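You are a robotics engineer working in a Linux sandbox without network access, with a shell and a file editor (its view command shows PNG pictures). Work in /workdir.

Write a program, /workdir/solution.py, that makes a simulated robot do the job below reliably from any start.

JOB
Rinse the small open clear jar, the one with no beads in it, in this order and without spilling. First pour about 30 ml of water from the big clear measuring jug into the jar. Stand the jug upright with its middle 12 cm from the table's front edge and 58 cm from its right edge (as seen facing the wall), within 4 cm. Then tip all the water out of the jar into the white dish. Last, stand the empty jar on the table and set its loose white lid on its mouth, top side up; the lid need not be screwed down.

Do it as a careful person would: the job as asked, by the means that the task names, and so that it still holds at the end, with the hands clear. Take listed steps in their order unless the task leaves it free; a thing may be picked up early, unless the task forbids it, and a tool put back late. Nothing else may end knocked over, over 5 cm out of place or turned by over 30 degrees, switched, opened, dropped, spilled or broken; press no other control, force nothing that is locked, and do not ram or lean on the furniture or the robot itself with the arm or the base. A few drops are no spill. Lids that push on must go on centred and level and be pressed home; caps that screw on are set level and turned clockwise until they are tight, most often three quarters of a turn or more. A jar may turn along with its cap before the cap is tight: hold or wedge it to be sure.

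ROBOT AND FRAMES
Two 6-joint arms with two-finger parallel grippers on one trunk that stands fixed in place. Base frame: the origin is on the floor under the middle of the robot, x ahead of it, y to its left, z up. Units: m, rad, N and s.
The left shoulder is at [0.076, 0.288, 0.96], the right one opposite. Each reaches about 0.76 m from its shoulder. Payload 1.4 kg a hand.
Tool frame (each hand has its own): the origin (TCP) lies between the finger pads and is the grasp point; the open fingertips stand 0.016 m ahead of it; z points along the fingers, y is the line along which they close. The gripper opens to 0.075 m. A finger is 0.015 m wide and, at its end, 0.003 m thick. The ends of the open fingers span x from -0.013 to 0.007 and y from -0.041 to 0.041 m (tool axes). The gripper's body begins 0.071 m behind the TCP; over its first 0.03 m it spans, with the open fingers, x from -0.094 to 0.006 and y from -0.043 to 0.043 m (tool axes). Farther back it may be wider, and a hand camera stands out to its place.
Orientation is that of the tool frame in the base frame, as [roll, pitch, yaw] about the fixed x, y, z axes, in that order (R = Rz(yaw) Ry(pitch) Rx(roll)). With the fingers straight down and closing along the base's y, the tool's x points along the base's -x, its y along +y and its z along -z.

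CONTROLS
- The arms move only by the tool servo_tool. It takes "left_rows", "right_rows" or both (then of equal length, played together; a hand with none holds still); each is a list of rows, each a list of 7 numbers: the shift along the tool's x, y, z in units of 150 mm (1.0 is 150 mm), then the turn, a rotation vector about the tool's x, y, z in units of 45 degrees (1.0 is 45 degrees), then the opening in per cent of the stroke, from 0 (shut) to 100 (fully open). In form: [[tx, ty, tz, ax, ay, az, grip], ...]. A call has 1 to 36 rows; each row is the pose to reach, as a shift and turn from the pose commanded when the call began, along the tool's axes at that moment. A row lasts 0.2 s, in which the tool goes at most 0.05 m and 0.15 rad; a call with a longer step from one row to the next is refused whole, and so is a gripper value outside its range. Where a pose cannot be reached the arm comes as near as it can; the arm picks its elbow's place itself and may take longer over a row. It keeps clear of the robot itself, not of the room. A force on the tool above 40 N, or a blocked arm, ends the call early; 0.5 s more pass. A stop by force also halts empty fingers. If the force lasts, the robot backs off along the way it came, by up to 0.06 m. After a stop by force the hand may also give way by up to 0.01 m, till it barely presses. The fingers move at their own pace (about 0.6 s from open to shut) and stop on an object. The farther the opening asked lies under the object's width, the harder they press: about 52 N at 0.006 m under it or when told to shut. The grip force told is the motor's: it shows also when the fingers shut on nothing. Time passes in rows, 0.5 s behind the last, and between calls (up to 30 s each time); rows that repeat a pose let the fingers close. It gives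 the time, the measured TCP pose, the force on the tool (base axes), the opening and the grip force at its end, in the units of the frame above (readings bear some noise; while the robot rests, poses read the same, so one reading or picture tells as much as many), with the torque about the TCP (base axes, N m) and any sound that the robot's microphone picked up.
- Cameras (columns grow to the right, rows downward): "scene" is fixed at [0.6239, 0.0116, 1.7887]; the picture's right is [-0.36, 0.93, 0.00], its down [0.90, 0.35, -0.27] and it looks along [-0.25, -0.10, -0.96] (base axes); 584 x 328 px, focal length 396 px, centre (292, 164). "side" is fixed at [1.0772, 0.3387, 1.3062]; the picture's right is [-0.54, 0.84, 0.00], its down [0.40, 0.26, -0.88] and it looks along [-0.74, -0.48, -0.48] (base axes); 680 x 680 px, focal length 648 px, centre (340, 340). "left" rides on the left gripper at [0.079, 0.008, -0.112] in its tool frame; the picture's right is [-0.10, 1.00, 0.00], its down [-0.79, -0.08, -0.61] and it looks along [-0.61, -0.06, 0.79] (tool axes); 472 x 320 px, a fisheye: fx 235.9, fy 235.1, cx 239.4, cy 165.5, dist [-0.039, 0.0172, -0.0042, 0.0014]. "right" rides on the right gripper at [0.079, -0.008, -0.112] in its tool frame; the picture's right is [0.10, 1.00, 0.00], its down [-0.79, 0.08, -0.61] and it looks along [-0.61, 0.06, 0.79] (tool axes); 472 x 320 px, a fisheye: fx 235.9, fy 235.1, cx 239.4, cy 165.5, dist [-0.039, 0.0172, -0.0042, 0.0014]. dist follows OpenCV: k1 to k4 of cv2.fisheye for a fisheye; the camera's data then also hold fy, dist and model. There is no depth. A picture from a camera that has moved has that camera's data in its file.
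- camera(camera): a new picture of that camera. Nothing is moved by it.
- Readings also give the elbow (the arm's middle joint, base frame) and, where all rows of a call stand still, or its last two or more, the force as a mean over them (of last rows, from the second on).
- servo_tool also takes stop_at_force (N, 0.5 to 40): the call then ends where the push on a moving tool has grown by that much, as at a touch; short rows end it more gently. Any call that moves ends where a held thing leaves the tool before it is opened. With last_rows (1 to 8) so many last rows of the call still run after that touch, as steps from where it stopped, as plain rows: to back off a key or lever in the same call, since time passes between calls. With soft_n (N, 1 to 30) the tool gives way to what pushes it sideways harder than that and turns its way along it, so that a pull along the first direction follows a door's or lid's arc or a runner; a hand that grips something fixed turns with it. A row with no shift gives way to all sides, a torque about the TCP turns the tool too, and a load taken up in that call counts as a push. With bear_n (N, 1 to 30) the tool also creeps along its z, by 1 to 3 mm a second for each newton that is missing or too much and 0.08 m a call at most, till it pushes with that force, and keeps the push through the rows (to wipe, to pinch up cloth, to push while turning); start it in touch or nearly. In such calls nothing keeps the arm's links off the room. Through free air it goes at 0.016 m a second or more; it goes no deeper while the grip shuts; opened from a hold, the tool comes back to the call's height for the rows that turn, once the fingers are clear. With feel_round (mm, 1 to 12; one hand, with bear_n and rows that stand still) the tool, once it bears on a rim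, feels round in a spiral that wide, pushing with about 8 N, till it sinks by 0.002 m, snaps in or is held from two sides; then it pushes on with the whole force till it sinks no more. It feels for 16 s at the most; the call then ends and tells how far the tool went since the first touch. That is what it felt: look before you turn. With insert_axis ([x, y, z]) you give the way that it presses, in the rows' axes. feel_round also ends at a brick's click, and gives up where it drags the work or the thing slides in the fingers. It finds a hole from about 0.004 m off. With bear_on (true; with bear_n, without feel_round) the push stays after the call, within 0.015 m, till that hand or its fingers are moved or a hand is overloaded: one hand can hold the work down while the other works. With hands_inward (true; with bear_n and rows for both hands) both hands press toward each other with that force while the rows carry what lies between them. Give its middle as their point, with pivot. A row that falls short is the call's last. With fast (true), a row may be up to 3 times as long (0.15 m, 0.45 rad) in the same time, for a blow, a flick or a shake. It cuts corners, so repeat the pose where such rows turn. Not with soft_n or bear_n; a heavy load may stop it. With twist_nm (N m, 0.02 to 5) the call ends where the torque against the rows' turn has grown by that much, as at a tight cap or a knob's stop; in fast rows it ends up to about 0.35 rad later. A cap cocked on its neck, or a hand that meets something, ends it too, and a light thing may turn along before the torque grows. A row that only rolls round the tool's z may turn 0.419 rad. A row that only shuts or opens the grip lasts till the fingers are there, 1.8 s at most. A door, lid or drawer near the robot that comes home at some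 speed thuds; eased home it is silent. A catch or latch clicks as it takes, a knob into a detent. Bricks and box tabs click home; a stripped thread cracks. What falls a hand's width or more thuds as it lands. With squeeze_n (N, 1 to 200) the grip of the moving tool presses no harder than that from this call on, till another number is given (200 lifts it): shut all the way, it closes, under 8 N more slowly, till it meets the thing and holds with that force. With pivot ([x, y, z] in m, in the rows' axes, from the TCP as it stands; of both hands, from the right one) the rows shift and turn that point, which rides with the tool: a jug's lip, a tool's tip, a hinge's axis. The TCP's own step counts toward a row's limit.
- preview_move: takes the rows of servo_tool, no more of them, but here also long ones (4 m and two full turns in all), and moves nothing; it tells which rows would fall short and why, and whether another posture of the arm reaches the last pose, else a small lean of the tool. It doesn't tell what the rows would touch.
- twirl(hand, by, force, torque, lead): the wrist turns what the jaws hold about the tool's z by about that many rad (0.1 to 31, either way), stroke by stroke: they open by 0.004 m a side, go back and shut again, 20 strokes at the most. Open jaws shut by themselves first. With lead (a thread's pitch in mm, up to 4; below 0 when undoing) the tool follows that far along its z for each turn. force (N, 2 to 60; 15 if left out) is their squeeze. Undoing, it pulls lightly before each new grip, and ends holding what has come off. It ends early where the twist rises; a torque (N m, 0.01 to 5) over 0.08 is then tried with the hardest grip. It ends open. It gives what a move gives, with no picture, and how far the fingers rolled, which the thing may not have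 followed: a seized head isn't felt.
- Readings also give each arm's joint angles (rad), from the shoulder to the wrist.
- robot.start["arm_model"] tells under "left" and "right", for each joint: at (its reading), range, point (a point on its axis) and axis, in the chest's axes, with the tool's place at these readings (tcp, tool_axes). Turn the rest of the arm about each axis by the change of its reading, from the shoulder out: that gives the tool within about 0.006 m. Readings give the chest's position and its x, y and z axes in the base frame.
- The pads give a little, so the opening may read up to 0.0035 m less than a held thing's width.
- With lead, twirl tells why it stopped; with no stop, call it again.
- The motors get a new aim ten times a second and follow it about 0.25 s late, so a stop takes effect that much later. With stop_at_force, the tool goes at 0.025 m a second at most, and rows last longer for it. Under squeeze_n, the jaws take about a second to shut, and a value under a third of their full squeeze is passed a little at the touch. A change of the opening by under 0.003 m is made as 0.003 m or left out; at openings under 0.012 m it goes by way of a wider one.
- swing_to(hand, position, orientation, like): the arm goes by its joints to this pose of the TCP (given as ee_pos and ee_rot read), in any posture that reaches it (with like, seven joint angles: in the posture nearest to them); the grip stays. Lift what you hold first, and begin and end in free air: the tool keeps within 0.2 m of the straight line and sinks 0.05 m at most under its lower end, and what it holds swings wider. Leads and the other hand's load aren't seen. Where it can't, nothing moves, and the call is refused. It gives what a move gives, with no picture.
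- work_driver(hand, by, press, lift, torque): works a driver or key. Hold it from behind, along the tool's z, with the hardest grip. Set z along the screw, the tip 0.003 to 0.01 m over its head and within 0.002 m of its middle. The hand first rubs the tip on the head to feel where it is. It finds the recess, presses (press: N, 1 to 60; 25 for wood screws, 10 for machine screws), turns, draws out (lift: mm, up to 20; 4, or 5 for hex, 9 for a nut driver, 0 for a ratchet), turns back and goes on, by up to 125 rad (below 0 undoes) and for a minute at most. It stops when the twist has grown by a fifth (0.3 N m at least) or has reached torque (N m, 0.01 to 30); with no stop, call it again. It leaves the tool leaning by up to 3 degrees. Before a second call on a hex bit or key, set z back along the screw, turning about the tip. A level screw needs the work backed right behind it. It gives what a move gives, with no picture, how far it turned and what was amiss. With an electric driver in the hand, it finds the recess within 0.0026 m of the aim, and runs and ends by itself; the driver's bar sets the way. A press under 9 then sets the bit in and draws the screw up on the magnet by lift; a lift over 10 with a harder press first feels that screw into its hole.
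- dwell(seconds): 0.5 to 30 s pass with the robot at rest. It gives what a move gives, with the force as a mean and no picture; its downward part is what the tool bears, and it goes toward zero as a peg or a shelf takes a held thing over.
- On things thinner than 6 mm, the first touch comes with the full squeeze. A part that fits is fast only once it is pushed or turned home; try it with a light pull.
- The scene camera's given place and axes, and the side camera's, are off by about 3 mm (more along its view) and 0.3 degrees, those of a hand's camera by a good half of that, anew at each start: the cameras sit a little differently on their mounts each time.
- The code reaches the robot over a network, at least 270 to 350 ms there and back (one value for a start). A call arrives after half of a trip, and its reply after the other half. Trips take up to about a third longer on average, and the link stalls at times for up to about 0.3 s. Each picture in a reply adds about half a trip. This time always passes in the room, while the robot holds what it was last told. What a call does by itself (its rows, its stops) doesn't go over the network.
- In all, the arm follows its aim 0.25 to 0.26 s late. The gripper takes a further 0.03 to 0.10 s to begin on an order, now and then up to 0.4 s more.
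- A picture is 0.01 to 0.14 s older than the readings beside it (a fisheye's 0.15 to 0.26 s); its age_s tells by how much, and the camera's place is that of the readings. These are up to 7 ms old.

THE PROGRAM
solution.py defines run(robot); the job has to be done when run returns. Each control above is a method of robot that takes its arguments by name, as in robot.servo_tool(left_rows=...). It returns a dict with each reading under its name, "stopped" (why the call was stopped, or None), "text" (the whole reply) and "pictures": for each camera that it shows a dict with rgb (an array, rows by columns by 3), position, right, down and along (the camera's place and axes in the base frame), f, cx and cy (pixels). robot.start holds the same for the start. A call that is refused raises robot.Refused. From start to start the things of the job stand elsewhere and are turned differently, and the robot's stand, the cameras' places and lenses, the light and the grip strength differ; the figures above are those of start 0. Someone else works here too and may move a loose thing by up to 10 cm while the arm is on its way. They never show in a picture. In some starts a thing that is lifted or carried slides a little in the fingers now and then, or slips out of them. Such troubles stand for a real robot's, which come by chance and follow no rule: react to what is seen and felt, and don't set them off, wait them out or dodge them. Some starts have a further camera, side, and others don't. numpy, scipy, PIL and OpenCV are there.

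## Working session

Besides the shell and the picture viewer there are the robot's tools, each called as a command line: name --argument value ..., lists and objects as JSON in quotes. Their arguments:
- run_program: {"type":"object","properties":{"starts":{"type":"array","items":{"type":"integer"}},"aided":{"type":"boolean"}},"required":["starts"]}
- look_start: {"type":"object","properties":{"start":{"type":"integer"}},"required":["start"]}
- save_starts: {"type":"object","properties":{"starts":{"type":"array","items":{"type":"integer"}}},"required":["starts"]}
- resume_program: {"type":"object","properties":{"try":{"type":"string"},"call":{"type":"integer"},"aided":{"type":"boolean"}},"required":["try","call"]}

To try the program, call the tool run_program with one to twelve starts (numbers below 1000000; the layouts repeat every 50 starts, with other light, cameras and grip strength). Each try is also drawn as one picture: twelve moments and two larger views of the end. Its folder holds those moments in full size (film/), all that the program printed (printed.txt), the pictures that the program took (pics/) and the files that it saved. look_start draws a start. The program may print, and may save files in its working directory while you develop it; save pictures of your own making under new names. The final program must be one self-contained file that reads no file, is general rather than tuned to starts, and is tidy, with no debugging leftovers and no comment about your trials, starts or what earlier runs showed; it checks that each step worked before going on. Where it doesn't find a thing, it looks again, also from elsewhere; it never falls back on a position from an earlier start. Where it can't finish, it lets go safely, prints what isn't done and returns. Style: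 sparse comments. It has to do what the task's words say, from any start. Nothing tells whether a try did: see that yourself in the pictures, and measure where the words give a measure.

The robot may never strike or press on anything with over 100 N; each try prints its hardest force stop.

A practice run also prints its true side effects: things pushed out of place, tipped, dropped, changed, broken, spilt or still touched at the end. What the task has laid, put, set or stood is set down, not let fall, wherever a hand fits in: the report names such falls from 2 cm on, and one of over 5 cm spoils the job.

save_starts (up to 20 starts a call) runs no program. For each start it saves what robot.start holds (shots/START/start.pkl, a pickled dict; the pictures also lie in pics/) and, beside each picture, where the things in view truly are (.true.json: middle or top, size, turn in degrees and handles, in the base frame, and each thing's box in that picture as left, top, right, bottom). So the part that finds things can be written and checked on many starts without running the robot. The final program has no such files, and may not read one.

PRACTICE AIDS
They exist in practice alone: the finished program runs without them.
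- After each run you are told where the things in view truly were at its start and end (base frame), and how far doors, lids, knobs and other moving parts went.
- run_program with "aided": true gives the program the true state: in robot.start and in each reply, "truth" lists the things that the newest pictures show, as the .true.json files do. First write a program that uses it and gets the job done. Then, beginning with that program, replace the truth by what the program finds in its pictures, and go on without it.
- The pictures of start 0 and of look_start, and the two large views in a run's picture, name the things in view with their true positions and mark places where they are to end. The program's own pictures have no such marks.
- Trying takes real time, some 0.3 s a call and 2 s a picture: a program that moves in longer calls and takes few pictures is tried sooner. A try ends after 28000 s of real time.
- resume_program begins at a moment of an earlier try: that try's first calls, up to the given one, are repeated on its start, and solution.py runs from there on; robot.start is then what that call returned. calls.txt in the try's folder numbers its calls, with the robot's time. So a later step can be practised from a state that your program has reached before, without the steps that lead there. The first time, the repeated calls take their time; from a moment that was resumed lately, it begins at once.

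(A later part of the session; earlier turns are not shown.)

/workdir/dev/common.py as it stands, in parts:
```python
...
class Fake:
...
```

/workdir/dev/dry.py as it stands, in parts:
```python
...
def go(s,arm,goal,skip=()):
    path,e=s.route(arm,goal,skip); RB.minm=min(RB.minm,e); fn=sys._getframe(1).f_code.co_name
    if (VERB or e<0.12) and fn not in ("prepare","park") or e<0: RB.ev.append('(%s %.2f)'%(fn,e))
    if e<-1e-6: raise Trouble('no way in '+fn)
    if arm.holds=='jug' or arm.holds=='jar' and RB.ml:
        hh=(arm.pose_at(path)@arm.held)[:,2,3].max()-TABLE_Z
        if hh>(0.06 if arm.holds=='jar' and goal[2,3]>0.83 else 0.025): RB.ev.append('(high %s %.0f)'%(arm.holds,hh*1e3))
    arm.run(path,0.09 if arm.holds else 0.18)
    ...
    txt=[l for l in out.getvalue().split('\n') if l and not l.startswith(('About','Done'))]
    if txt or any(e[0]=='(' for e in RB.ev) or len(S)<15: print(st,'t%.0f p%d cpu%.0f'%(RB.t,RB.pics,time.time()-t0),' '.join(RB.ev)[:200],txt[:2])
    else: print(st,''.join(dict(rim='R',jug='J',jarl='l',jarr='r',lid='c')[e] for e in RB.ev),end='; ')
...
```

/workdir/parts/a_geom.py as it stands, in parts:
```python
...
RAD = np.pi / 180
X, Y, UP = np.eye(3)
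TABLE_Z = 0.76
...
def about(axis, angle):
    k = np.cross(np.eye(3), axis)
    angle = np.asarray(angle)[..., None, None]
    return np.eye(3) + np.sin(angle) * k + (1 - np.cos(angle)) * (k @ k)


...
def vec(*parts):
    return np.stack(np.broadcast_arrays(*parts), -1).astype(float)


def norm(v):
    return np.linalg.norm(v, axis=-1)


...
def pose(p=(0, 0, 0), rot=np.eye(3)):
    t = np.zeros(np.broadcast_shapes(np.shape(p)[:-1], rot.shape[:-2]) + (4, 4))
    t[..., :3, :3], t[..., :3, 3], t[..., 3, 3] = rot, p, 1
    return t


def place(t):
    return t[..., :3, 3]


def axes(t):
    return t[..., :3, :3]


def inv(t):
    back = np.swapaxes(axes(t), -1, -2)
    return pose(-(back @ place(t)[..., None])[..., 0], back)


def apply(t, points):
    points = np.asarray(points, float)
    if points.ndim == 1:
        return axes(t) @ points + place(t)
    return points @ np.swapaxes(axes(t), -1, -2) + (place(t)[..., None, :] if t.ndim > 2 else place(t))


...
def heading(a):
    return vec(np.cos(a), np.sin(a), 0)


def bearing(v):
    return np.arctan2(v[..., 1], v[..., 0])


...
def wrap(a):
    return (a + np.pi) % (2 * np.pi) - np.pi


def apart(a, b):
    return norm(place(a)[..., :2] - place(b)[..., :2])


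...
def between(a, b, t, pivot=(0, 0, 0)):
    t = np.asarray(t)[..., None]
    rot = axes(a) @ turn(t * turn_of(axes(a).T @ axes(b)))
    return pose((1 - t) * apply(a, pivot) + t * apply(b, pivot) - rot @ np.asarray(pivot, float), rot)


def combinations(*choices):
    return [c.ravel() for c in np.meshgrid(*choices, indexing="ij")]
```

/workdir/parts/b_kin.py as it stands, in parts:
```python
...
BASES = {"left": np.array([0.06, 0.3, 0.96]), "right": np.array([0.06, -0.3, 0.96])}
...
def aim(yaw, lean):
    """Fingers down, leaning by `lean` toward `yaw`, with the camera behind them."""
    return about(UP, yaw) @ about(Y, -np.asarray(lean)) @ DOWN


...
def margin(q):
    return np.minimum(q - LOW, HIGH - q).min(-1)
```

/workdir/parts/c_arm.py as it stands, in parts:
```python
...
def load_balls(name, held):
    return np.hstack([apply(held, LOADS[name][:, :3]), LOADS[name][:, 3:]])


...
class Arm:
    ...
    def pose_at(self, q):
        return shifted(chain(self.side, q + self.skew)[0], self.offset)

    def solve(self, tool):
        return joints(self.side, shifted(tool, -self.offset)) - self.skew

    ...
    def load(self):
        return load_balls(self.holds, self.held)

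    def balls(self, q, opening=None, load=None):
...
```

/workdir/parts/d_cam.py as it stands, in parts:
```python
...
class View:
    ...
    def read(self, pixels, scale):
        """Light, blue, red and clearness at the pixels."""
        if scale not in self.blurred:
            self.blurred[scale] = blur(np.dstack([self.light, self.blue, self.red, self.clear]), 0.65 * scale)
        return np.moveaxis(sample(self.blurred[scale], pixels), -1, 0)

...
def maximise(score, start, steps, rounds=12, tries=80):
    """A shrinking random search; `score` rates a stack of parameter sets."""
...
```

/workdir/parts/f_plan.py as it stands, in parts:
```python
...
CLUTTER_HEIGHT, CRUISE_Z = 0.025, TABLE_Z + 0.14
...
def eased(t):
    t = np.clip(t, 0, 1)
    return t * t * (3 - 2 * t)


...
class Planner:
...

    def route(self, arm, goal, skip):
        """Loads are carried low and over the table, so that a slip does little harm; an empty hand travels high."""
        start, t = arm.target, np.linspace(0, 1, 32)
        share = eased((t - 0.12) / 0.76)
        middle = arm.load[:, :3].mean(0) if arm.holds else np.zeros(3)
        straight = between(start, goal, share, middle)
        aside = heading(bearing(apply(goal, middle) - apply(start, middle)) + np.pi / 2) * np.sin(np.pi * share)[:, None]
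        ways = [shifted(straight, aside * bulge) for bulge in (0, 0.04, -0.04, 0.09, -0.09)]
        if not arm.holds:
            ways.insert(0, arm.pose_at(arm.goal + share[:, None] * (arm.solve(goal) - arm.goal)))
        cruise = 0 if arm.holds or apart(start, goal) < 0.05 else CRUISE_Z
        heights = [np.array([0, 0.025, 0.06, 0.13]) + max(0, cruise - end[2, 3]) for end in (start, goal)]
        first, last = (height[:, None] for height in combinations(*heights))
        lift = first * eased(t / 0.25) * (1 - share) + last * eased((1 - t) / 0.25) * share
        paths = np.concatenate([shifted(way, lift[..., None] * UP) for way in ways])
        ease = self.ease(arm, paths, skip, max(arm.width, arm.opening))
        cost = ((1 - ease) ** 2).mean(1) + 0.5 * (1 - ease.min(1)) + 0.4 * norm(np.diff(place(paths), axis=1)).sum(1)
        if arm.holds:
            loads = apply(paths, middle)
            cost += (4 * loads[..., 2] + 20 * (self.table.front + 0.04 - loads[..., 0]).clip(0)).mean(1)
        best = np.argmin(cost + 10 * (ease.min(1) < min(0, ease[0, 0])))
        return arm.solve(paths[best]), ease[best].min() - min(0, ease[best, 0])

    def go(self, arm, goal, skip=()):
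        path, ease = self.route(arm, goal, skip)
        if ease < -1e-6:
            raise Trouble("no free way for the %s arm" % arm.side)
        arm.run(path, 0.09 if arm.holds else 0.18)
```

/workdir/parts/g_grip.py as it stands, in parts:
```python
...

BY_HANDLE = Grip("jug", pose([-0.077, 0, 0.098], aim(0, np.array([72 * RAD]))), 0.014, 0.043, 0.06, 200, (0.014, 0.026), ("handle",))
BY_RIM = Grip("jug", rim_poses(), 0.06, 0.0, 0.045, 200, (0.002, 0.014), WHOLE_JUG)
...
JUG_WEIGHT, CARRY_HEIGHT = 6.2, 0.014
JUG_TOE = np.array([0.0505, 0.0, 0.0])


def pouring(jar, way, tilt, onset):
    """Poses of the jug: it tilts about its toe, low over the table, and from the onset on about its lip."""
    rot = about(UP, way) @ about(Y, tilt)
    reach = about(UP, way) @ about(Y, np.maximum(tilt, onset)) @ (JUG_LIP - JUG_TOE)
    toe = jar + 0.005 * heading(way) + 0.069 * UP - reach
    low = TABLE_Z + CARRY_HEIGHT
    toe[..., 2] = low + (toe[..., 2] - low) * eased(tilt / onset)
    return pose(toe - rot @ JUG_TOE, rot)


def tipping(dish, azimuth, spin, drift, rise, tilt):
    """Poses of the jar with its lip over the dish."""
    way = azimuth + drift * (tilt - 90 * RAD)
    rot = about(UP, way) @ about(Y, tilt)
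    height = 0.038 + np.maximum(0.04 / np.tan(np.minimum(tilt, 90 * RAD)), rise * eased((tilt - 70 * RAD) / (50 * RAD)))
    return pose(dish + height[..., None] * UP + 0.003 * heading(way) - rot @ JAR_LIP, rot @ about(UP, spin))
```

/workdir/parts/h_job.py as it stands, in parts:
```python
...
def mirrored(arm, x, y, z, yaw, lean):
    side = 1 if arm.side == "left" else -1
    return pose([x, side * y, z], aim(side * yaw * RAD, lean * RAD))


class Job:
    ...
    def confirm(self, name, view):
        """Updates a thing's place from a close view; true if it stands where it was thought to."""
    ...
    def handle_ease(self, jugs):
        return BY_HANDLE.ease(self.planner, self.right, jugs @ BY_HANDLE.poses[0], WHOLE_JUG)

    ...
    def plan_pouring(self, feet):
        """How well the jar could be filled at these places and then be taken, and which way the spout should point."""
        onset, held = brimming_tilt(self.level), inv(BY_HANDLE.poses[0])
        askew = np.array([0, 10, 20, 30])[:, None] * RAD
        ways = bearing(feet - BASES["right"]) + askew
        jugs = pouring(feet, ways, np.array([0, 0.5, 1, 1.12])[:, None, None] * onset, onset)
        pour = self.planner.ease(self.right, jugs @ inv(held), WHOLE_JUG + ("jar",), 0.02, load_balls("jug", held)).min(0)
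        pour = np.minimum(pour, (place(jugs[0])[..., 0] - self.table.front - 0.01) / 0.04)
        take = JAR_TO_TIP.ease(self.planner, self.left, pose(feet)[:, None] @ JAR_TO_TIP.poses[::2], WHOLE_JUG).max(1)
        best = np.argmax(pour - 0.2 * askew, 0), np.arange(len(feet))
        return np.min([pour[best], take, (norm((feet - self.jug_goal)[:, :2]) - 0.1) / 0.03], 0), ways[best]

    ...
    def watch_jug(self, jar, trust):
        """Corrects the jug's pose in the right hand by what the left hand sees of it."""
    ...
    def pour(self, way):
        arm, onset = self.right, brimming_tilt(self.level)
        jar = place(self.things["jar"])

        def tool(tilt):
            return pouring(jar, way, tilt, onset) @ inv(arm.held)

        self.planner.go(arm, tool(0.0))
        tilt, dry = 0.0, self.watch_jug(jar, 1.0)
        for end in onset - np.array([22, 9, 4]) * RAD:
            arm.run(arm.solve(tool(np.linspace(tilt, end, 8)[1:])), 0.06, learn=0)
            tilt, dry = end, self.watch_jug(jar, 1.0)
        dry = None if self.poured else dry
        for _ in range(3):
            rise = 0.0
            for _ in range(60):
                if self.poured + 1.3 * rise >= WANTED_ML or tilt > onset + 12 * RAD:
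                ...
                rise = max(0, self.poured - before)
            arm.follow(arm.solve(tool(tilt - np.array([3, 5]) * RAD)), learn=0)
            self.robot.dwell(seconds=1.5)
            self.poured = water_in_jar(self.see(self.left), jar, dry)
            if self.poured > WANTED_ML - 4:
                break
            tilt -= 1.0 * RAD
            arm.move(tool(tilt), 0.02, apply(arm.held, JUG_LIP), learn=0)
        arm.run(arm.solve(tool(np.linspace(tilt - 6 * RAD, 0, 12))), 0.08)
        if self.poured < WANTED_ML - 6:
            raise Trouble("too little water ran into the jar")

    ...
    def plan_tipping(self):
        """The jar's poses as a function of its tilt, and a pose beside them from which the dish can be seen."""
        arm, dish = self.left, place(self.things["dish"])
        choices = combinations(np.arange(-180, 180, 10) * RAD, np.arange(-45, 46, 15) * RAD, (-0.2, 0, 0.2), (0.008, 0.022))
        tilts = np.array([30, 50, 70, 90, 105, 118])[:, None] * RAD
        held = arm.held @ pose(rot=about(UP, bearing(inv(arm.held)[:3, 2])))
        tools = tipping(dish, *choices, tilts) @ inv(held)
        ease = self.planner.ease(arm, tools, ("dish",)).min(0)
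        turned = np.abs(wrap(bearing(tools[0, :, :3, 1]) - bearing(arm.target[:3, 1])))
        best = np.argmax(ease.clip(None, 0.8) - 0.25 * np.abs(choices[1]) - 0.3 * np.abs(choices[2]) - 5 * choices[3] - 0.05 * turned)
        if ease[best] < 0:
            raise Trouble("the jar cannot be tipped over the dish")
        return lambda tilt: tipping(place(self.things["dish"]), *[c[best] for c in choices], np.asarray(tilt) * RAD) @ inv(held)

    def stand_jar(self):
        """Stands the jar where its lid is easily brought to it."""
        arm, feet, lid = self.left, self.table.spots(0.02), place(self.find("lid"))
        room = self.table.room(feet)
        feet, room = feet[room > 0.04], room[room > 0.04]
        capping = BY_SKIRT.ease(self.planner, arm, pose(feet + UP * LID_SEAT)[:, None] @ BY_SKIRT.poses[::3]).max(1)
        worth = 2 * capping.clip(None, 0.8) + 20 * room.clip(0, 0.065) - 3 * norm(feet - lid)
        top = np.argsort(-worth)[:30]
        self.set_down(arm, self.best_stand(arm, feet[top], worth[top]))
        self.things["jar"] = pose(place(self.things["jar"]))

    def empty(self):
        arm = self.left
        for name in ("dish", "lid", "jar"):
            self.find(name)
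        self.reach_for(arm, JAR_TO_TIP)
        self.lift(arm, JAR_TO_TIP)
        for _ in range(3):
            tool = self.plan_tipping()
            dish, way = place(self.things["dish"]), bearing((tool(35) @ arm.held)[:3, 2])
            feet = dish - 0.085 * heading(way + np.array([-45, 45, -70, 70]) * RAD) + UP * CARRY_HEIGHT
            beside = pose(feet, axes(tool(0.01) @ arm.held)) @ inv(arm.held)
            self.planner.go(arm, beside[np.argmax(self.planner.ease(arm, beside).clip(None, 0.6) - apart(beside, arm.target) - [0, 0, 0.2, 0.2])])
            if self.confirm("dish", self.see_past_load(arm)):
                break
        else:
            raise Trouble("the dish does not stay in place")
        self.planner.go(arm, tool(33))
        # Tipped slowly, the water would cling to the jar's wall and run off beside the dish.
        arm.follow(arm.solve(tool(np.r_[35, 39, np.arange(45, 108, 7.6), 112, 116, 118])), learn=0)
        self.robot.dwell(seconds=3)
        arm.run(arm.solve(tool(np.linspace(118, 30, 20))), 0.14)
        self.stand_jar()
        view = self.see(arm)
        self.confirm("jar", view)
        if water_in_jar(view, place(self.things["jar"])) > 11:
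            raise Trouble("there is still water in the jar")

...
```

View /workdir/dev/m.png

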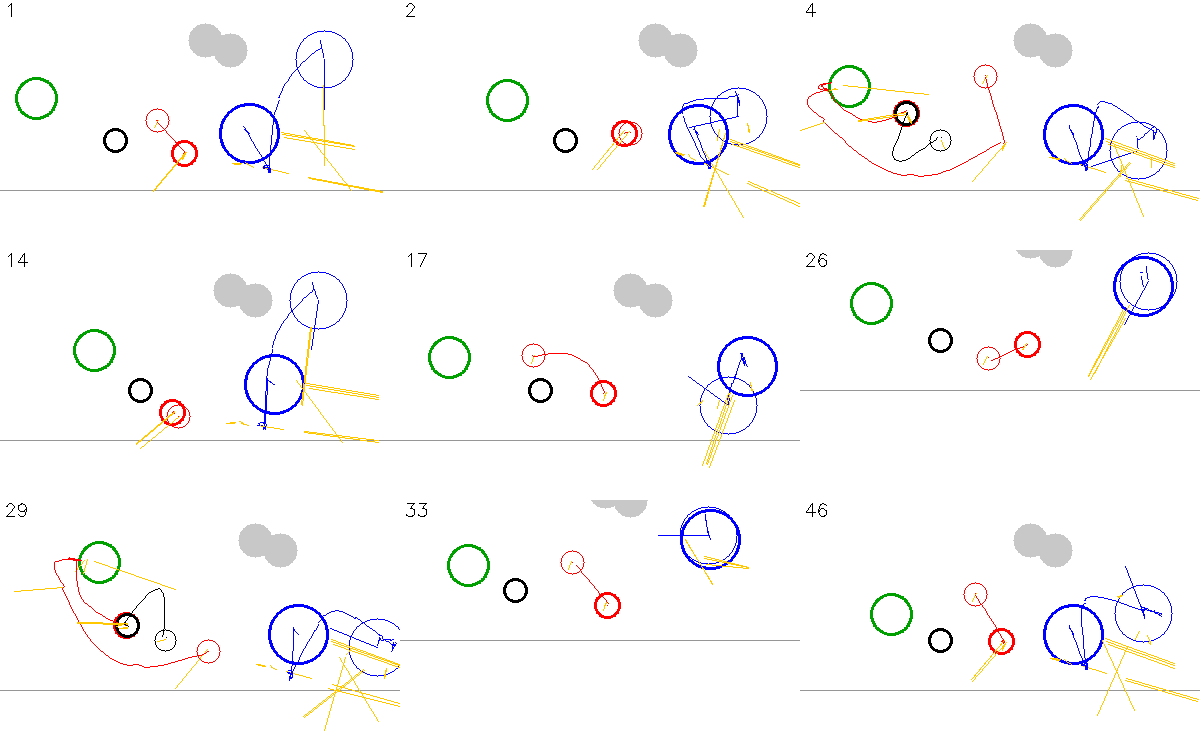

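```bash
cd /workdir && python3 - <<'EOF'
f='parts/f_plan.py'; s=open(f).read()
a=s.index('    def route'); b=s.index('    def go(')
s=s[:a]+'''    def route(self, arm, goal, skip):
        """Loads are carried low and over the table, so that a slip does little harm; an empty hand travels high."""
        start, t = arm.target, np.linspace(0, 1, 32)
        share = eased((t - 0.12) / 0.76)
        middle = arm.load[:, :3].mean(0) if arm.holds else np.zeros(3)
        direct = arm.pose_at(arm.goal + share[:, None] * (arm.solve(goal) - arm.goal)) @ pose(middle)
        if arm.holds:
            direct = between(start @ pose(middle), goal @ pose(middle), share)
            either_way = direct @ inv(pose(rot=axes(direct))) @ pose(rot=about(UP, np.outer([0, 2, -2], np.pi * share)) @ axes(direct))
            direct = either_way[np.argmin(np.abs(arm.solve(either_way @ pose(-middle))[..., 5]).max(1).clip(2))]
        aside = heading(bearing(place(direct[-1]) - place(direct[0])) + np.pi / 2)
        humps = np.sin(np.outer([1, 2], np.pi * share))
        lifts = np.stack([eased(t / 0.25) * (1 - share), eased((1 - t) / 0.25) * share])
        cruise = 0 if arm.holds or apart(start, goal) < 0.05 else (CRUISE_Z - np.array([start[2, 3], goal[2, 3]])).clip(0)

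        def paths(x):
            shift = (x[:, :2] @ humps)[..., None] * aside + ((cruise + x[:, 2:4].clip(0)) @ lifts)[..., None] * UP
            return pose(place(direct) + shift, about(UP, x[:, 4:] * humps[0]) @ axes(direct))

        def ease(x):
            ease = self.ease(arm, paths(x) @ pose(-middle), skip, max(arm.width, arm.opening))
            return ease - np.minimum(0, ease[:, :1]) * (t < 0.3)

        def rate(x):
            points, eases = place(paths(x)), ease(x)
            risk = 10 * points[..., 2] + 20 * (self.table.front + 0.04 - points[..., 0]).clip(0) if arm.holds else 0
            cost = (((1 - eases) ** 2 + risk).mean(1) + 0.6 * norm(np.diff(points, axis=1)).sum(1) + 0.1 * np.abs(x[:, 4]))
            return 0.4 * eases.min(1) + 5 * (eases.min(1) - 0.2).clip(None, 0) - cost

        best = np.zeros(5)
        if ease(best[None]).min() < 0.8:
            best, _ = maximise(rate, best, [0.07, 0.03, 0.04, 0.04, 0.35], 7, 54)
        return arm.solve(paths(best[None])[0] @ pose(-middle)), ease(best[None]).min()

'''+s[b:]
s=s.replace("either_way = direct @ inv(pose(rot=axes(direct))) @ pose(rot=about(UP, np.outer([0, 2, -2], np.pi * share)) @ axes(direct))","either_way = pose(place(direct), about(UP, np.outer([0, 2, -2], np.pi * share)) @ axes(direct))")
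open(f,'w').write(s)
h='parts/h_job.py'; s=open(h).read()
s=s.replace("askew = np.array([0, 10, 20, 30])[:, None] * RAD","askew = np.array([0, 7, 14, 21])[:, None] * RAD")
s=s.replace('''        pour = np.minimum(pour, (place(jugs[0])[..., 0] - self.table.front - 0.01) / 0.04)
''','''        pour = np.minimum(pour, (place(jugs[0])[..., 0] - self.table.front - 0.01) / 0.04) - 0.5 * askew
''').replace("np.argmax(pour - 0.2 * askew, 0)","np.argmax(pour, 0)")
old=s[s.index("            dish, way = place(self.things[\"dish\"]), bearing"):s.index('''            if self.confirm("dish", self.see_past_load''')]
s=s.replace(old,"            self.planner.go(arm, self.beside_dish(tool))\n")
s=s.replace('''    def stand_jar(self):''','''    def beside_dish(self, tool):
        """An upright pose near where the tipping begins, from which the dish can be seen past the jar."""
        arm, upright = self.left, tool(0.01)
        side, turned, height = combinations(np.array([-70, -45, 45, 70]) * RAD, np.arange(-60, 61, 15) * RAD, (CARRY_HEIGHT, 0.04))
        feet = place(self.things["dish"]) - 0.085 * heading(bearing(upright[:3, 2]) + turned + side) + height[:, None] * UP
        tools = pose(feet, about(UP, turned) @ axes(upright @ arm.held)) @ inv(arm.held)
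        cost = apart(tools, arm.target) + 2 * apart(tools, tool(33)) + 0.1 * np.abs(turned) + 0.2 * np.abs(side) + 10 * height
        return tools[np.argmax(2 * self.planner.ease(arm, tools).clip(None, 0.6) - cost)]

    def stand_jar(self):''')
s=s.replace('''"""The jar's poses as a function of its tilt, and a pose beside them from which the dish can be seen."""''','''"""The tool's poses as a function of the jar's tilt, in degrees."""''')
open(h,'w').write(s)
EOF
sed -i 's/hh>(0.06 if/hh>(0.07 if/' dev/dry.py
cat > dev/dryall.sh <<'EOF'
cd /workdir
(python3 dev/dry.py "$@" $(seq 0 4) $(seq 6 24) > /tmp/d1.txt 2>&1 &  python3 dev/dry.py "$@" $(seq 25 49) > /tmp/d2.txt 2>&1; wait); cat /tmp/d1.txt /tmp/d2.txt | cut -c1-330
EOF
export OMP_NUM_THREADS=1; time bash dev/dryall.sh
```

```text
0 RlJlc; 1 t104 p13 cpu1 jarl jug (pour -0.93) ['While pouring 30 ml into the jar: no way in pour.', 'Not done: pouring 30 ml into the jar; standing the jug; emptying the jar into the dish; setting the lid on the jar.']
2 t138 p16 cpu4 rim jarl jug (pour -1.13) ['While pouring 30 ml into the jar: no way in pour.', 'Not done: pouring 30 ml into the jar; standing the jug; emptying the jar into the dish; setting the lid on the jar.']
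3 t147 p16 cpu4 rim jarl jug (pour -0.90) ['While pouring 30 ml into the jar: no way in pour.', 'Not done: pouring 30 ml into the jar; standing the jug; emptying the jar into the dish; setting the lid on the jar.']
4 t138 p16 cpu4 rim jarl jug (pour -0.84) ['While pouring 30 ml into the jar: no way in pour.', 'Not done: pouring 30 ml into the jar; standing the jug; emptying the jar into the dish; setting the lid on the jar.']
6 t144 p16 cpu4 rim jarl jug (pour -0.82) ['While pouring 30 ml into the jar: no way in pour.', 'Not done: pouring 30 ml into the jar; standing the jug; emptying the jar into the dish; setting the lid on the jar.']
7 t148 p16 cpu4 rim jarl jug (pour -0.82) ['While pouring 30 ml into the jar: no way in pour.', 'Not done: pouring 30 ml into the jar; standing the jug; emptying the jar into the dish; setting the lid on the jar.']
8 t154 p16 cpu4 rim jarl jug (pour -0.97) ['While pouring 30 ml into the jar: no way in pour.', 'Not done: pouring 30 ml into the jar; standing the jug; emptying the jar into the dish; setting the lid on the jar.']
9 t278 p38 cpu6 rim jarl jug (pour 0.01) (margin 0.00 pour) (tilt jug 0.02) (margin 0.00 fill) (set_down 0.02) (margin 0.00 set_down) jarl lid []
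10 t150 p16 cpu4 rim jarl jug (pour -0.88) ['While pouring 30 ml into the jar: no way in pour.', 'Not done: pouring 30 ml into the jar; standing the jug; emptying the jar into the dish; setting the lid on the jar.']
11 RlJlc; 12 t145 p16 cpu4 rim jarl jug (pour -0.92) ['While pouring 30 ml into the jar: no way in pour.', 'Not done: pouring 30 ml into the jar; standing the jug; emptying the jar into the dish; setting the lid on the jar.']
13 t139 p16 cpu5 rim jarl jug (pour -0.68) ['While pouring 30 ml into the jar: no way in pour.', 'Not done: pouring 30 ml into the jar; standing the jug; emptying the jar into the dish; setting the lid on the jar.']
14 t105 p13 cpu2 jarl jug (pour -0.87) ['While pouring 30 ml into the jar: no way in pour.', 'Not done: pouring 30 ml into the jar; standing the jug; emptying the jar into the dish; setting the lid on the jar.']
15 t102 p13 cpu2 jarl jug (pour -0.80) ['While pouring 30 ml into the jar: no way in pour.', 'Not done: pouring 30 ml into the jar; standing the jug; emptying the jar into the dish; setting the lid on the jar.']
16 t140 p16 cpu3 rim jarl jug (pour -0.50) ['While pouring 30 ml into the jar: no way in pour.', 'Not done: pouring 30 ml into the jar; standing the jug; emptying the jar into the dish; setting the lid on the jar.']
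17 t144 p16 cpu4 rim jarl jug (pour -0.28) ['While pouring 30 ml into the jar: no way in pour.', 'Not done: pouring 30 ml into the jar; standing the jug; emptying the jar into the dish; setting the lid on the jar.']
18 lJlc; 19 t143 p16 cpu5 rim jarl jug (pour -0.83) ['While pouring 30 ml into the jar: no way in pour.', 'Not done: pouring 30 ml into the jar; standing the jug; emptying the jar into the dish; setting the lid on the jar.']
20 RlJlc; 21 t101 p13 cpu2 jarl jug (pour -0.89) ['While pouring 30 ml into the jar: no way in pour.', 'Not done: pouring 30 ml into the jar; standing the jug; emptying the jar into the dish; setting the lid on the jar.']
22 t105 p13 cpu2 jarl jug (pour -0.85) ['While pouring 30 ml into the jar: no way in pour.', 'Not done: pouring 30 ml into the jar; standing the jug; emptying the jar into the dish; setting the lid on the jar.']
23 t111 p13 cpu2 jarl jug (pour -0.81) ['While pouring 30 ml into the jar: no way in pour.', 'Not done: pouring 30 ml into the jar; standing the jug; emptying the jar into the dish; setting the lid on the jar.']
24 RlJlc; 25 RlJlc; 26 t104 p13 cpu2 jarl jug (pour -0.53) ['While pouring 30 ml into the jar: no way in pour.', 'Not done: pouring 30 ml into the jar; standing the jug; emptying the jar into the dish; setting the lid on the jar.']
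27 t104 p13 cpu2 jarl jug (pour -0.92) ['While pouring 30 ml into the jar: no way in pour.', 'Not done: pouring 30 ml into the jar; standing the jug; emptying the jar into the dish; setting the lid on the jar.']
28 t147 p16 cpu4 rim jarl jug (pour -0.86) ['While pouring 30 ml into the jar: no way in pour.', 'Not done: pouring 30 ml into the jar; standing the jug; emptying the jar into the dish; setting the lid on the jar.']
29 t135 p16 cpu4 rim jarl jug (pour -1.10) ['While pouring 30 ml into the jar: no way in pour.', 'Not done: pouring 30 ml into the jar; standing the jug; emptying the jar into the dish; setting the lid on the jar.']
30 t138 p16 cpu5 rim jarl jug (pour -0.51) ['While pouring 30 ml into the jar: no way in pour.', 'Not done: pouring 30 ml into the jar; standing the jug; emptying the jar into the dish; setting the lid on the jar.']
31 t104 p13 cpu2 jarl jug (pour -0.56) ['While pouring 30 ml into the jar: no way in pour.', 'Not done: pouring 30 ml into the jar; standing the jug; emptying the jar into the dish; setting the lid on the jar.']
32 t110 p13 cpu2 jarl jug (pour -0.77) ['While pouring 30 ml into the jar: no way in pour.', 'Not done: pouring 30 ml into the jar; standing the jug; emptying the jar into the dish; setting the lid on the jar.']
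33 t111 p15 cpu2 rim jarl (reach_for -0.63) ['While pouring 30 ml into the jar: no way in reach_for.', 'Not done: pouring 30 ml into the jar; standing the jug; emptying the jar into the dish; setting the lid on the jar.']
34 t140 p16 cpu4 rim jarl jug (pour -0.79) ['While pouring 30 ml into the jar: no way in pour.', 'Not done: pouring 30 ml into the jar; standing the jug; emptying the jar into the dish; setting the lid on the jar.']
35 t139 p16 cpu4 rim jarl jug (pour -0.52) ['While pouring 30 ml into the jar: no way in pour.', 'Not done: pouring 30 ml into the jar; standing the jug; emptying the jar into the dish; setting the lid on the jar.']
36 t105 p13 cpu2 jarl jug (pour -0.88) ['While pouring 30 ml into the jar: no way in pour.', 'Not done: pouring 30 ml into the jar; standing the jug; emptying the jar into the dish; setting the lid on the jar.']
37 t105 p13 cpu2 jarl jug (pour -0.47) ['While pouring 30 ml into the jar: no way in pour.', 'Not done: pouring 30 ml into the jar; standing the jug; emptying the jar into the dish; setting the lid on the jar.']
38 t138 p16 cpu4 rim jarl jug (pour -0.59) ['While pouring 30 ml into the jar: no way in pour.', 'Not done: pouring 30 ml into the jar; standing the jug; emptying the jar into the dish; setting the lid on the jar.']
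39 t144 p16 cpu4 rim jarl jug (pour -0.14) ['While pouring 30 ml into the jar: no way in pour.', 'Not done: pouring 30 ml into the jar; standing the jug; emptying the jar into the dish; setting the lid on the jar.']
40 t105 p13 cpu2 jarl jug (pour -0.82) ['While pouring 30 ml into the jar: no way in pour.', 'Not done: pouring 30 ml into the jar; standing the jug; emptying the jar into the dish; setting the lid on the jar.']
41 t141 p16 cpu3 rim jarl jug (pour -0.87) ['While pouring 30 ml into the jar: no way in pour.', 'Not done: pouring 30 ml into the jar; standing the jug; emptying the jar into the dish; setting the lid on the jar.']
42 t236 p38 cpu4 jarl jug (pour 0.04) (margin 0.01 pour) (tilt jug 0.04) (margin 0.01 fill) (set_down 0.04) (margin 0.01 set_down) jarl (empty 0.09) lid []
43 t242 p35 cpu4 jarl jug (pour 0.01) (margin 0.00 pour) (tilt jug 0.02) (margin 0.01 fill) (set_down 0.02) (margin 0.01 set_down) jarl lid []
44 lJlc; 45 t133 p16 cpu4 rim jarl jug (pour -1.06) ['While pouring 30 ml into the jar: no way in pour.', 'Not done: pouring 30 ml into the jar; standing the jug; emptying the jar into the dish; setting the lid on the jar.']
46 t148 p16 cpu5 rim jarl jug (pour -0.84) ['While pouring 30 ml into the jar: no way in pour.', 'Not done: pouring 30 ml into the jar; standing the jug; emptying the jar into the dish; setting the lid on the jar.']
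47 t174 p19 cpu6 rim rim jarl jug (pour -1.05) ['While pouring 30 ml into the jar: no way in pour.', 'Not done: pouring 30 ml into the jar; standing the jug; emptying the jar into the dish; setting the lid on the jar.']
48 RRrJlc; 49 t139 p16 cpu4 rim jarl jug (pour -0.88) ['While pouring 30 ml into the jar: no way in pour.', 'Not done: pouring 30 ml into the jar; standing the jug; emptying the jar into the dish; setting the lid on the jar.']
real	1m31.901s
user	2m56.769s
sys	0m3.250s
```

```bash
cd /workdir && python3 - <<'EOF'
g='parts/g_grip.py'; s=open(g).read()
a=s.index('def pouring'); b=s.index('def tipping')
s=s[:a]+'''def pouring(jar, way, tilt, onset):
    """Poses of the jug: its toe stays low over the table, and from the onset on it tilts about its lip."""
    def rise(angle):
        return (about(Y, angle) @ (JUG_LIP - JUG_TOE))[..., 2]

    share = np.minimum(np.asarray(tilt) / onset, 1)
    toe = CARRY_HEIGHT + (0.069 - rise(onset) - CARRY_HEIGHT) * eased(share)
    lip = jar + heading(way) * (0.005 - 0.04 * (1 - share))[..., None] + UP * (toe + rise(share * onset))[..., None]
    rot = about(UP, way) @ about(Y, tilt)
    return pose(lip - rot @ JUG_LIP, rot)


'''+s[b:]
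open(g,'w').write(s)
h='parts/h_job.py'; s=open(h).read()
s=s.replace("(place(jugs[0])[..., 0] - self.table.front - 0.01) / 0.04)","(apply(jugs[1], JUG_TOE)[..., 0] - self.table.front - 0.03) / 0.04)")
open(h,'w').write(s)
s=open('dev/dry.py').read()
s=s.replace("' '.join(RB.ev)[:200],txt[:2])","' '.join(RB.ev)[:200],[t.split(': ')[1] for t in txt[:1]])")
open('dev/dry.py','w').write(s)
EOF
export OMP_NUM_THREADS=1; time bash dev/dryall.sh
```

```text
0 RlJlc; 1 t104 p13 cpu2 jarl jug (pour -1.10) ['no way in pour.']
2 RlJlc; 3 t272 p40 cpu6 rim jarl jug (pour 0.01) (margin 0.00 pour) (tilt jug 0.13) (tilt jug 0.02) (margin 0.01 fill) (set_down 0.02) (margin 0.01 set_down) jarl lid []
4 t138 p16 cpu4 rim jarl jug (pour -1.17) ['no way in pour.']
6 t263 p40 cpu5 rim jarl jug (tilt jug 0.01) (tilt jug -0.05) jarl lid []
7 t149 p16 cpu5 rim jarl jug (pour -0.05) ['no way in pour.']
8 t153 p16 cpu4 rim jarl jug (pour -1.19) ['no way in pour.']
9 RlJlc; 10 t270 p40 cpu6 rim jarl jug (pour 0.07) (tilt jug -0.07) (tilt jug -0.13) (set_down 0.07) jarl lid []
11 t254 p40 cpu6 rim jarl jug jarl (high jar 31) lid []
12 t275 p40 cpu6 rim jarl jug (pour 0.01) (margin 0.00 pour) (tilt jug 0.15) (tilt jug 0.02) (margin 0.00 fill) (set_down 0.02) (margin 0.00 set_down) jarl lid []
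13 t259 p40 cpu7 rim jarl jug jarl (high jar 29) lid []
14 lJlc; 15 t225 p38 cpu4 jarl jug jarl (high jar 28) lid []
16 t261 p38 cpu6 rim jarl jug jarl (high jar 35) lid []
17 RlJlc; 18 lJlc; 19 t143 p16 cpu5 rim jarl jug (pour -1.29) ['no way in pour.']
20 t278 p40 cpu6 rim jarl jug jarl (high jar 35) lid []
21 t229 p37 cpu4 jarl jug (pour 0.01) (margin 0.00 pour) (tilt jug 0.01) (margin 0.00 fill) (set_down 0.01) (margin 0.00 set_down) jarl lid []
22 lJlc; 23 lJlc; 24 t265 p40 cpu6 rim jarl jug jarl (high jar 27) lid []
25 RlJlc; 26 lJlc; 27 t103 p13 cpu2 jarl jug (pour -1.24) ['no way in pour.']
28 t147 p16 cpu4 rim jarl jug (pour -1.22) ['no way in pour.']
29 RlJlc; 30 t138 p16 cpu5 rim jarl jug (pour -0.29) ['no way in pour.']
31 lJlc; 32 t239 p37 cpu4 jarl jug (pour 0.04) (margin 0.01 pour) (tilt jug 0.06) (set_down 0.06) jarl lid []
33 RlJlc; 34 t139 p16 cpu5 rim jarl jug (pour -0.97) ['no way in pour.']
35 t262 p41 cpu7 rim jarl jug jarl (high jar 41) lid []
36 t105 p13 cpu2 jarl jug (pour -1.17) ['no way in pour.']
37 lJlc; 38 RlJlc; 39 t266 p40 cpu6 rim jarl jug (tilt jug 0.14) jarl lid []
40 lJlc; 41 t267 p41 cpu5 rim jarl jug (pour 0.09) (tilt jug 0.10) (set_down 0.10) jarl lid []
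42 lJlc; 43 lJlc; 44 lJlc; 45 t133 p16 cpu4 rim jarl jug (pour -0.16) ['no way in pour.']
46 t148 p16 cpu4 rim jarl jug (pour -1.14) ['no way in pour.']
47 RRlJlc; 48 RRrJlc; 49 t263 p40 cpu6 rim jarl jug (pour 0.06) (tilt jug 0.10) (tilt jug 0.05) (set_down 0.07) jarl lid []
real	2m0.994s
user	3m55.201s
sys	0m3.605s
```

```bash
cd /workdir && cat > /tmp/a.py <<'EOF'
exec(open('dev/common.py').read())
d,T=load(1)
J=Job(Fake(d))
J.left.q=J.left.solve(mirrored(J.left,0.2,0.5,1.0,52,11)); J.right.q=J.right.solve(mirrored(J.right,0.2,0.5,1.0,52,11))
ys=np.arange(0.24,-0.16,-0.03)
for front in(.3,.4):
    J.table.front=front; J.table.right=-0.7; print('front',front,'   y:',' '.join('%6.2f'%y for y in ys))
    for dx in np.arange(0.3,0.03,-0.03):
        feet=vec(front+dx,ys,TABLE_Z); e,w=J.plan_pouring(feet)
        print('%.2f %.2f      '%(dx,front+dx),' '.join('%3d/%-2d'%(10*a,round(wrap(b-bearing(f-BASES['right']))/RAD)) for a,b,f in zip(e,w,feet)))
onset=61*RAD
for f in([.5,0.03],[.45,0.05]):
  f=np.r_[f,TABLE_Z]
  for t in(0,15,30,45,61,68):
    T=pouring(f,bearing(f-BASES['right'])+7*RAD,t*RAD,onset)@BY_HANDLE.poses[0]; q=J.right.solve(T); print(t,place(T).round(3),q.round(2),margin(q).round(2),J.planner.gap(J.right,*J.right.balls(q[None],0.02,load_balls('jug',inv(BY_HANDLE.poses[0]))),()).round(3))
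EOF
python3 /tmp/a.py
```

```text
front 0.3    y:   0.24   0.21   0.18   0.15   0.12   0.09   0.06   0.03   0.00  -0.03  -0.06  -0.09  -0.12  -0.15
0.30 0.60       -87/0  -78/0  -70/0  -63/0  -56/0  -50/0  -44/0  -38/0  -33/0  -29/0  -25/0  -21/0  -18/0  -16/0 
0.27 0.57       -78/0  -70/0  -62/0  -55/0  -48/0  -41/0  -35/0  -30/0  -25/0  -21/0  -17/0  -13/0  -10/0   -1/0 
0.24 0.54       -70/0  -62/0  -54/0  -47/0  -40/0  -34/0  -28/0  -22/0  -17/0  -13/0   -4/0    0/0    2/7    3/14
0.21 0.51       -63/0  -55/0  -47/0  -39/0  -33/0  -26/0  -20/0  -15/0  -10/0    0/0    2/7   -1/14  -3/21  -1/21
0.18 0.48       -56/0  -48/0  -40/0  -33/0  -26/0  -19/0  -14/0   -3/0    2/0    2/14  -5/21 -10/21 -13/21 -10/21
0.15 0.45       -50/0  -41/0  -34/0  -26/0  -19/0  -13/0   -1/0    2/7    3/21  -1/21 -10/21 -19/21 -23/21 -19/21
0.12 0.42       -44/0  -35/0  -28/0  -20/0  -14/0   -1/0    2/7    4/21   4/21  -3/21 -13/21 -23/21 -33/21 -23/21
0.09 0.39       -38/0  -30/0  -22/0  -15/0   -3/0    1/14   3/21   2/21   1/21  -1/21 -10/21 -19/21 -23/21 -19/7 
0.06 0.36       -33/0  -25/0  -17/0  -10/0   -1/21  -1/21  -2/21  -4/21  -5/21  -6/21  -7/21 -10/21 -14/7  -29/21
0.03 0.33       -29/0  -21/0  -13/0   -6/21  -7/21  -8/21  -9/21 -10/21 -11/21 -12/21 -14/21 -18/21 -28/21 -19/21
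front 0.4    y:   0.24   0.21   0.18   0.15   0.12   0.09   0.06   0.03   0.00  -0.03  -0.06  -0.09  -0.12  -0.15
0.30 0.70       -119/0  -110/0  -102/0  -95/0  -88/0  -81/0  -75/0  -70/0  -64/0  -60/0  -56/0  -52/0  -49/0  -47/0 
0.27 0.67       -109/0  -100/0  -92/0  -85/0  -78/0  -71/0  -65/0  -60/0  -54/0  -50/0  -46/0  -42/0  -39/0  -37/0 
0.24 0.64       -99/0  -90/0  -82/0  -75/0  -68/0  -62/0  -56/0  -50/0  -45/0  -41/0  -37/0  -33/0  -30/0  -27/0 
0.21 0.61       -90/0  -81/0  -73/0  -66/0  -59/0  -53/0  -47/0  -41/0  -36/0  -32/0  -28/0  -24/0  -21/0  -19/0 
0.18 0.58       -81/0  -73/0  -65/0  -57/0  -50/0  -44/0  -38/0  -33/0  -28/0  -23/0  -19/0  -16/0  -13/0  -10/0 
0.15 0.55       -73/0  -65/0  -57/0  -49/0  -42/0  -36/0  -30/0  -25/0  -20/0  -15/0  -12/0  -19/0  -23/0  -19/7 
0.12 0.52       -65/0  -57/0  -49/0  -42/0  -35/0  -29/0  -23/0  -17/0  -13/0   -3/0  -13/14 -23/21 -33/21 -23/21
0.09 0.49       -58/0  -50/0  -42/0  -35/0  -28/0  -22/0  -16/0  -11/0   -2/21  -2/21 -10/21 -19/21 -23/21 -19/21
0.06 0.46       -52/0  -43/0  -36/0  -28/0  -21/0  -15/0  -10/7   -7/21  -8/21  -9/21 -10/21 -12/21 -13/21 -14/21
0.03 0.43       -46/0  -37/0  -30/0  -22/0  -16/7  -12/21 -13/21 -14/21 -15/21 -16/21 -17/21 -18/21 -20/21 -21/21
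0 [ 0.368 -0.097  0.872] [ 0.47  0.15  2.83 -1.08  0.28  0.09] 0.22 [0.027]
15 [ 0.37  -0.095  0.902] [ 0.5  -0.09  2.55 -0.29  0.22  0.15] 0.5 [0.03]
30 [ 0.379 -0.086  0.924] [0.55 0.01 2.17 0.24 0.15 0.16] 0.89 [0.032]
45 [ 0.396 -0.07   0.936] [0.58 0.27 1.72 0.69 0.08 0.16] 0.85 [0.034]
61 [ 0.422 -0.045  0.936] [0.62 0.69 1.05 1.21 0.03 0.15] 0.33 [0.034]
68 [ 0.432 -0.035  0.949] [0.63 1.11 0.22 1.73 0.01 0.14] -0.28 [0.049]
0 [ 0.329 -0.088  0.872] [ 0.53  0.07  2.93 -1.1   0.3   0.1 ] 0.12 [0.027]
15 [ 0.331 -0.086  0.902] [ 0.58 -0.2   2.64 -0.27  0.23  0.15] 0.42 [0.03]
30 [ 0.34  -0.076  0.924] [ 0.62 -0.09  2.26  0.24  0.15  0.17] 0.79 [0.032]
45 [ 0.356 -0.058  0.936] [0.67 0.17 1.84 0.67 0.08 0.17] 0.87 [0.034]
61 [ 0.379 -0.031  0.936] [0.7  0.57 1.25 1.13 0.03 0.15] 0.4 [0.034]
68 [ 0.388 -0.021  0.949] [0.72 0.8  0.81 1.46 0.01 0.14] 0.08 [0.05]
```

```bash
cd /workdir && sed -i 's/askew = np.array(\[0, 7, 14, 21\])\[:, None\] \* RAD/askew = np.arange(0, 51, 10)[:, None] * RAD/; s/ \/ 0.04) - 0.5 \* askew/ \/ 0.04) - 0.25 * askew/' parts/h_job.py && sed -i '/^onset=61/,$d; s/np.arange(0.3,0.03,-0.03)/np.arange(0.24,0.03,-0.03)/; s/np.arange(0.24,-0.16,-0.03)/np.arange(0.15,-0.1,-0.03)/' /tmp/a.py && python3 /tmp/a.py; sed -i 's/np.array(\[0, 0.5, 1, 1.12\])/np.array([0.25, 0.5, 1, 1.1])/' parts/h_job.py;  python3 /tmp/a.py
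```

```text
front 0.3    y:   0.15   0.12   0.09   0.06   0.03   0.00  -0.03  -0.06  -0.09
0.24 0.54       -47/0  -40/0  -34/0  -28/0  -22/0  -17/0  -13/0   -4/0    0/0 
0.21 0.51       -39/0  -33/0  -26/0  -20/0  -15/0  -10/0    0/0    2/10  -1/20
0.18 0.48       -33/0  -26/0  -19/0  -14/0   -3/0    2/0    2/20  -5/20 -10/30
0.15 0.45       -26/0  -19/0  -13/0   -1/0    2/10   4/20  -1/30 -10/30 -19/30
0.12 0.42       -20/0  -14/0   -1/0    2/10   5/20   6/30  -3/30 -13/30 -23/40
0.09 0.39       -15/0   -3/0    1/20   3/30   6/30   7/40  -1/40 -10/40 -19/40
0.06 0.36       -10/0    0/20   2/30   4/40   4/40   3/40   2/40  -5/40 -10/30
front 0.4    y:   0.15   0.12   0.09   0.06   0.03   0.00  -0.03  -0.06  -0.09
0.24 0.64       -75/0  -68/0  -62/0  -56/0  -50/0  -45/0  -41/0  -37/0  -33/0 
0.21 0.61       -66/0  -59/0  -53/0  -47/0  -41/0  -36/0  -32/0  -28/0  -24/0 
0.18 0.58       -57/0  -50/0  -44/0  -38/0  -33/0  -28/0  -23/0  -19/0  -16/0 
0.15 0.55       -49/0  -42/0  -36/0  -30/0  -25/0  -20/0  -15/0  -12/0  -19/0 
0.12 0.52       -42/0  -35/0  -29/0  -23/0  -17/0  -13/0   -3/0  -13/10 -23/20
0.09 0.49       -35/0  -28/0  -22/0  -16/0  -11/0   -1/20  -1/30 -10/40 -19/40
0.06 0.46       -28/0  -21/0  -15/0   -9/10  -3/30   0/40   1/50  -5/50 -10/50
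front 0.3    y:   0.15   0.12   0.09   0.06   0.03   0.00  -0.03  -0.06  -0.09
0.24 0.54       -44/0  -37/0  -31/0  -25/0  -20/0  -15/0  -11/0    0/0    3/0 
0.21 0.51       -37/0  -30/0  -24/0  -18/0  -13/0   -1/0    3/0    2/0   -1/0 
0.18 0.48       -30/0  -23/0  -17/0  -11/0    0/0    4/0    2/10  -5/10 -10/10
0.15 0.45       -24/0  -17/0  -11/0    1/0    5/10   7/10  -1/10 -10/20 -19/20
0.12 0.42       -18/0  -11/0    1/10   5/10   7/20   6/20  -3/30 -13/30 -23/40
0.09 0.39       -13/0    0/10   3/20   5/30   6/30   7/40  -1/40 -10/50 -19/50
0.06 0.36        -3/10   1/30   3/40   5/40   6/50   7/50   2/50  -5/50 -10/50
front 0.4    y:   0.15   0.12   0.09   0.06   0.03   0.00  -0.03  -0.06  -0.09
0.24 0.64       -72/0  -65/0  -58/0  -52/0  -47/0  -42/0  -38/0  -34/0  -30/0 
0.21 0.61       -63/0  -56/0  -50/0  -44/0  -38/0  -33/0  -29/0  -25/0  -22/0 
0.18 0.58       -54/0  -47/0  -41/0  -35/0  -30/0  -25/0  -21/0  -17/0  -13/0 
0.15 0.55       -46/0  -40/0  -33/0  -27/0  -22/0  -17/0  -13/0  -10/0  -19/0 
0.12 0.52       -39/0  -32/0  -26/0  -20/0  -15/0  -10/0   -3/10 -13/20 -23/30
0.09 0.49       -32/0  -25/0  -19/0  -13/0   -3/10   0/30  -1/30 -10/40 -19/50
0.06 0.46       -26/0  -19/0  -13/0   -5/20  -2/40   0/40   2/50  -5/50 -10/50
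```

```bash
cd /workdir && sed -i 's/(apply(jugs\[1\], JUG_TOE)\[..., 0\] - self.table.front - 0.03) \/ 0.04)/(place(jugs[0])[..., 0] - self.table.front) \/ 0.04)/; s/\[:, :2\]) - 0.1) \/ 0.03\], 0), ways\[best\]/[:, :2]) - 0.09) \/ 0.03], 0), ways[best]/' parts/h_job.py && cat > /tmp/a.py <<'EOF'
exec(open('dev/common.py').read())
d,T=load(1)
J=Job(Fake(d))
J.left.q=J.left.solve(mirrored(J.left,0.2,0.5,1.0,52,11)); J.right.q=J.right.solve(mirrored(J.right,0.2,0.5,1.0,52,11))
for lean in(72,76,80):
  BY_HANDLE.poses=pose([-0.077, 0, 0.098], aim(0, np.array([lean * RAD])))
  print('lean',lean)
  for front in(.3,.35,.4):
    out=''
    for right in(-.75,-.7,-.65):
        J.table.front=front; J.table.right=right
        feet=vec(*combinations(front+np.arange(.045,.25,.015),np.arange(-.1,.15,.015)),TABLE_Z); e,w=J.plan_pouring(feet); b=np.argmax(e)
        g=pose(J.jug_goal,about(UP,np.arange(-180,180,10)*RAD)); ge=J.handle_ease(g)
        out+=' | %.2f at %.2f %.2f/%2.0f n%3d goal %.2f'%(e[b],feet[b,0]-front,feet[b,1],wrap(w[b]-bearing(feet[b]-BASES['right']))/RAD,(e>.3).sum(),ge.max())
    print(front,out)
EOF
python3 /tmp/a.py
```

```text
lean 72
0.3  | 0.96 at 0.16 -0.06/10 n122 goal 1.00 | 0.91 at 0.10 0.00/20 n 86 goal 1.00 | 0.83 at 0.04 0.02/40 n 44 goal 1.00
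0.35  | 0.83 at 0.10 -0.06/30 n 70 goal 1.00 | 0.78 at 0.04 -0.03/50 n 37 goal 1.00 | 0.59 at 0.04 0.02/40 n 13 goal 1.00
0.4  | 0.53 at 0.06 -0.07/50 n 22 goal 1.00 | 0.49 at 0.04 -0.04/50 n  7 goal 1.00 | 0.28 at 0.04 0.00/40 n  0 goal 1.00
lean 76
0.3  | 1.00 at 0.20 -0.03/ 0 n161 goal 0.90 | 1.00 at 0.20 -0.03/ 0 n125 goal 1.00 | 0.96 at 0.12 0.05/10 n 83 goal 1.00
0.35  | 0.99 at 0.16 -0.06/ 0 n110 goal 1.00 | 0.87 at 0.09 0.00/30 n 72 goal 1.00 | 0.76 at 0.06 0.04/40 n 35 goal 1.00
0.4  | 0.70 at 0.06 -0.07/50 n 47 goal 1.00 | 0.62 at 0.04 -0.03/50 n 23 goal 1.00 | 0.39 at 0.04 0.04/40 n  5 goal 1.00
lean 80
0.3  | 1.00 at 0.15 0.08/ 0 n183 goal 0.61 | 1.00 at 0.15 0.08/ 0 n147 goal 1.00 | 1.00 at 0.15 0.08/ 0 n105 goal 1.00
0.35  | 1.00 at 0.15 0.00/ 0 n140 goal 1.00 | 1.00 at 0.15 0.00/ 0 n105 goal 1.00 | 0.92 at 0.14 0.05/10 n 63 goal 1.00
0.4  | 0.96 at 0.15 -0.06/10 n 77 goal 1.00 | 0.81 at 0.08 -0.01/40 n 46 goal 1.00 | 0.61 at 0.06 0.02/40 n 20 goal 1.00
```

```bash
cd /workdir && python3 - <<'EOF'
def sub(f,a,b,c=1):
    s=open(f).read(); assert a in s,(f,a); open(f,'w').write(s.replace(a,b,c))
sub('parts/g_grip.py','np.array([72 * RAD])','np.array([79 * RAD])')
sub('parts/g_grip.py','JUG_TOE = np.array([0.0505, 0.0, 0.0])','JUG_TOE, FIRST_TILT = np.array([0.0505, 0.0, 0.0]), 15 * RAD')
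sub('parts/h_job.py','np.array([0.25, 0.5, 1, 1.1])[:, None, None] * onset','np.array([FIRST_TILT, onset / 2, onset, onset + 6 * RAD])[:, None, None]')
sub('parts/h_job.py','''        self.planner.go(arm, tool(0.0))
        tilt, dry = 0.0, self.watch_jug(jar, 1.0)''','''        self.planner.go(arm, tool(FIRST_TILT))
        tilt, dry = FIRST_TILT, self.watch_jug(jar, 1.0)''')
sub('parts/h_job.py','np.linspace(tilt - 6 * RAD, 0, 12)','np.linspace(tilt - 6 * RAD, FIRST_TILT, 12)')
s=open('dev/dry.py').read()
s=s.replace("hh=(arm.pose_at(path)@arm.held)[:,2,3].max()-TABLE_Z","hh=apply(arm.pose_at(path)@arm.held,JUG_TOE*(arm.holds=='jug'))[:,2].max()-TABLE_Z")
s=s.replace("else 0.025)","else 0.03)")
open('dev/dry.py','w').write(s)
EOF
export OMP_NUM_THREADS=1; time bash dev/dryall.sh
```

```text
0 RlJlc; 1 Jlc; 2 RJlc; 3 RJlc; 4 RlJlc; 6 RlJlc; 7 RlJlc; 8 RJlc; 9 RlJlc; 10 RlJlc; 11 t253 p40 cpu5 rim jarl jug jarl (high jar 33) lid []
12 RJlc; 13 RJlc; 14 Jlc; 15 Jlc; 16 t237 p38 cpu5 rim jug jarl (high jar 38) lid []
17 RlJlc; 18 lJlc; 19 RJlc; 20 RJlc; 21 RJlc; 22 lJlc; 23 RJlc; 24 RlJlc; 25 RlJlc; 26 Jlc; 27 Jlc; 28 RlJlc; 29 RJlc; 30 RlJlc; 31 Jlc; 32 lJlc; 33 t112 p15 cpu2 rim jarl (reach_for -1.40) ['no way in reach_for.']
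34 RJlc; 35 RlJlc; 36 lJlc; 37 lJlc; 38 RJlc; 39 RlJlc; 40 Jlc; 41 RJlc; 42 lJlc; 43 Jlc; 44 Jlc; 45 RlJlc; 46 RlJlc; 47 RJlc; 48 RRrJlc; 49 RJlc; 
real	2m0.752s
user	3m48.816s
sys	0m4.462s
```

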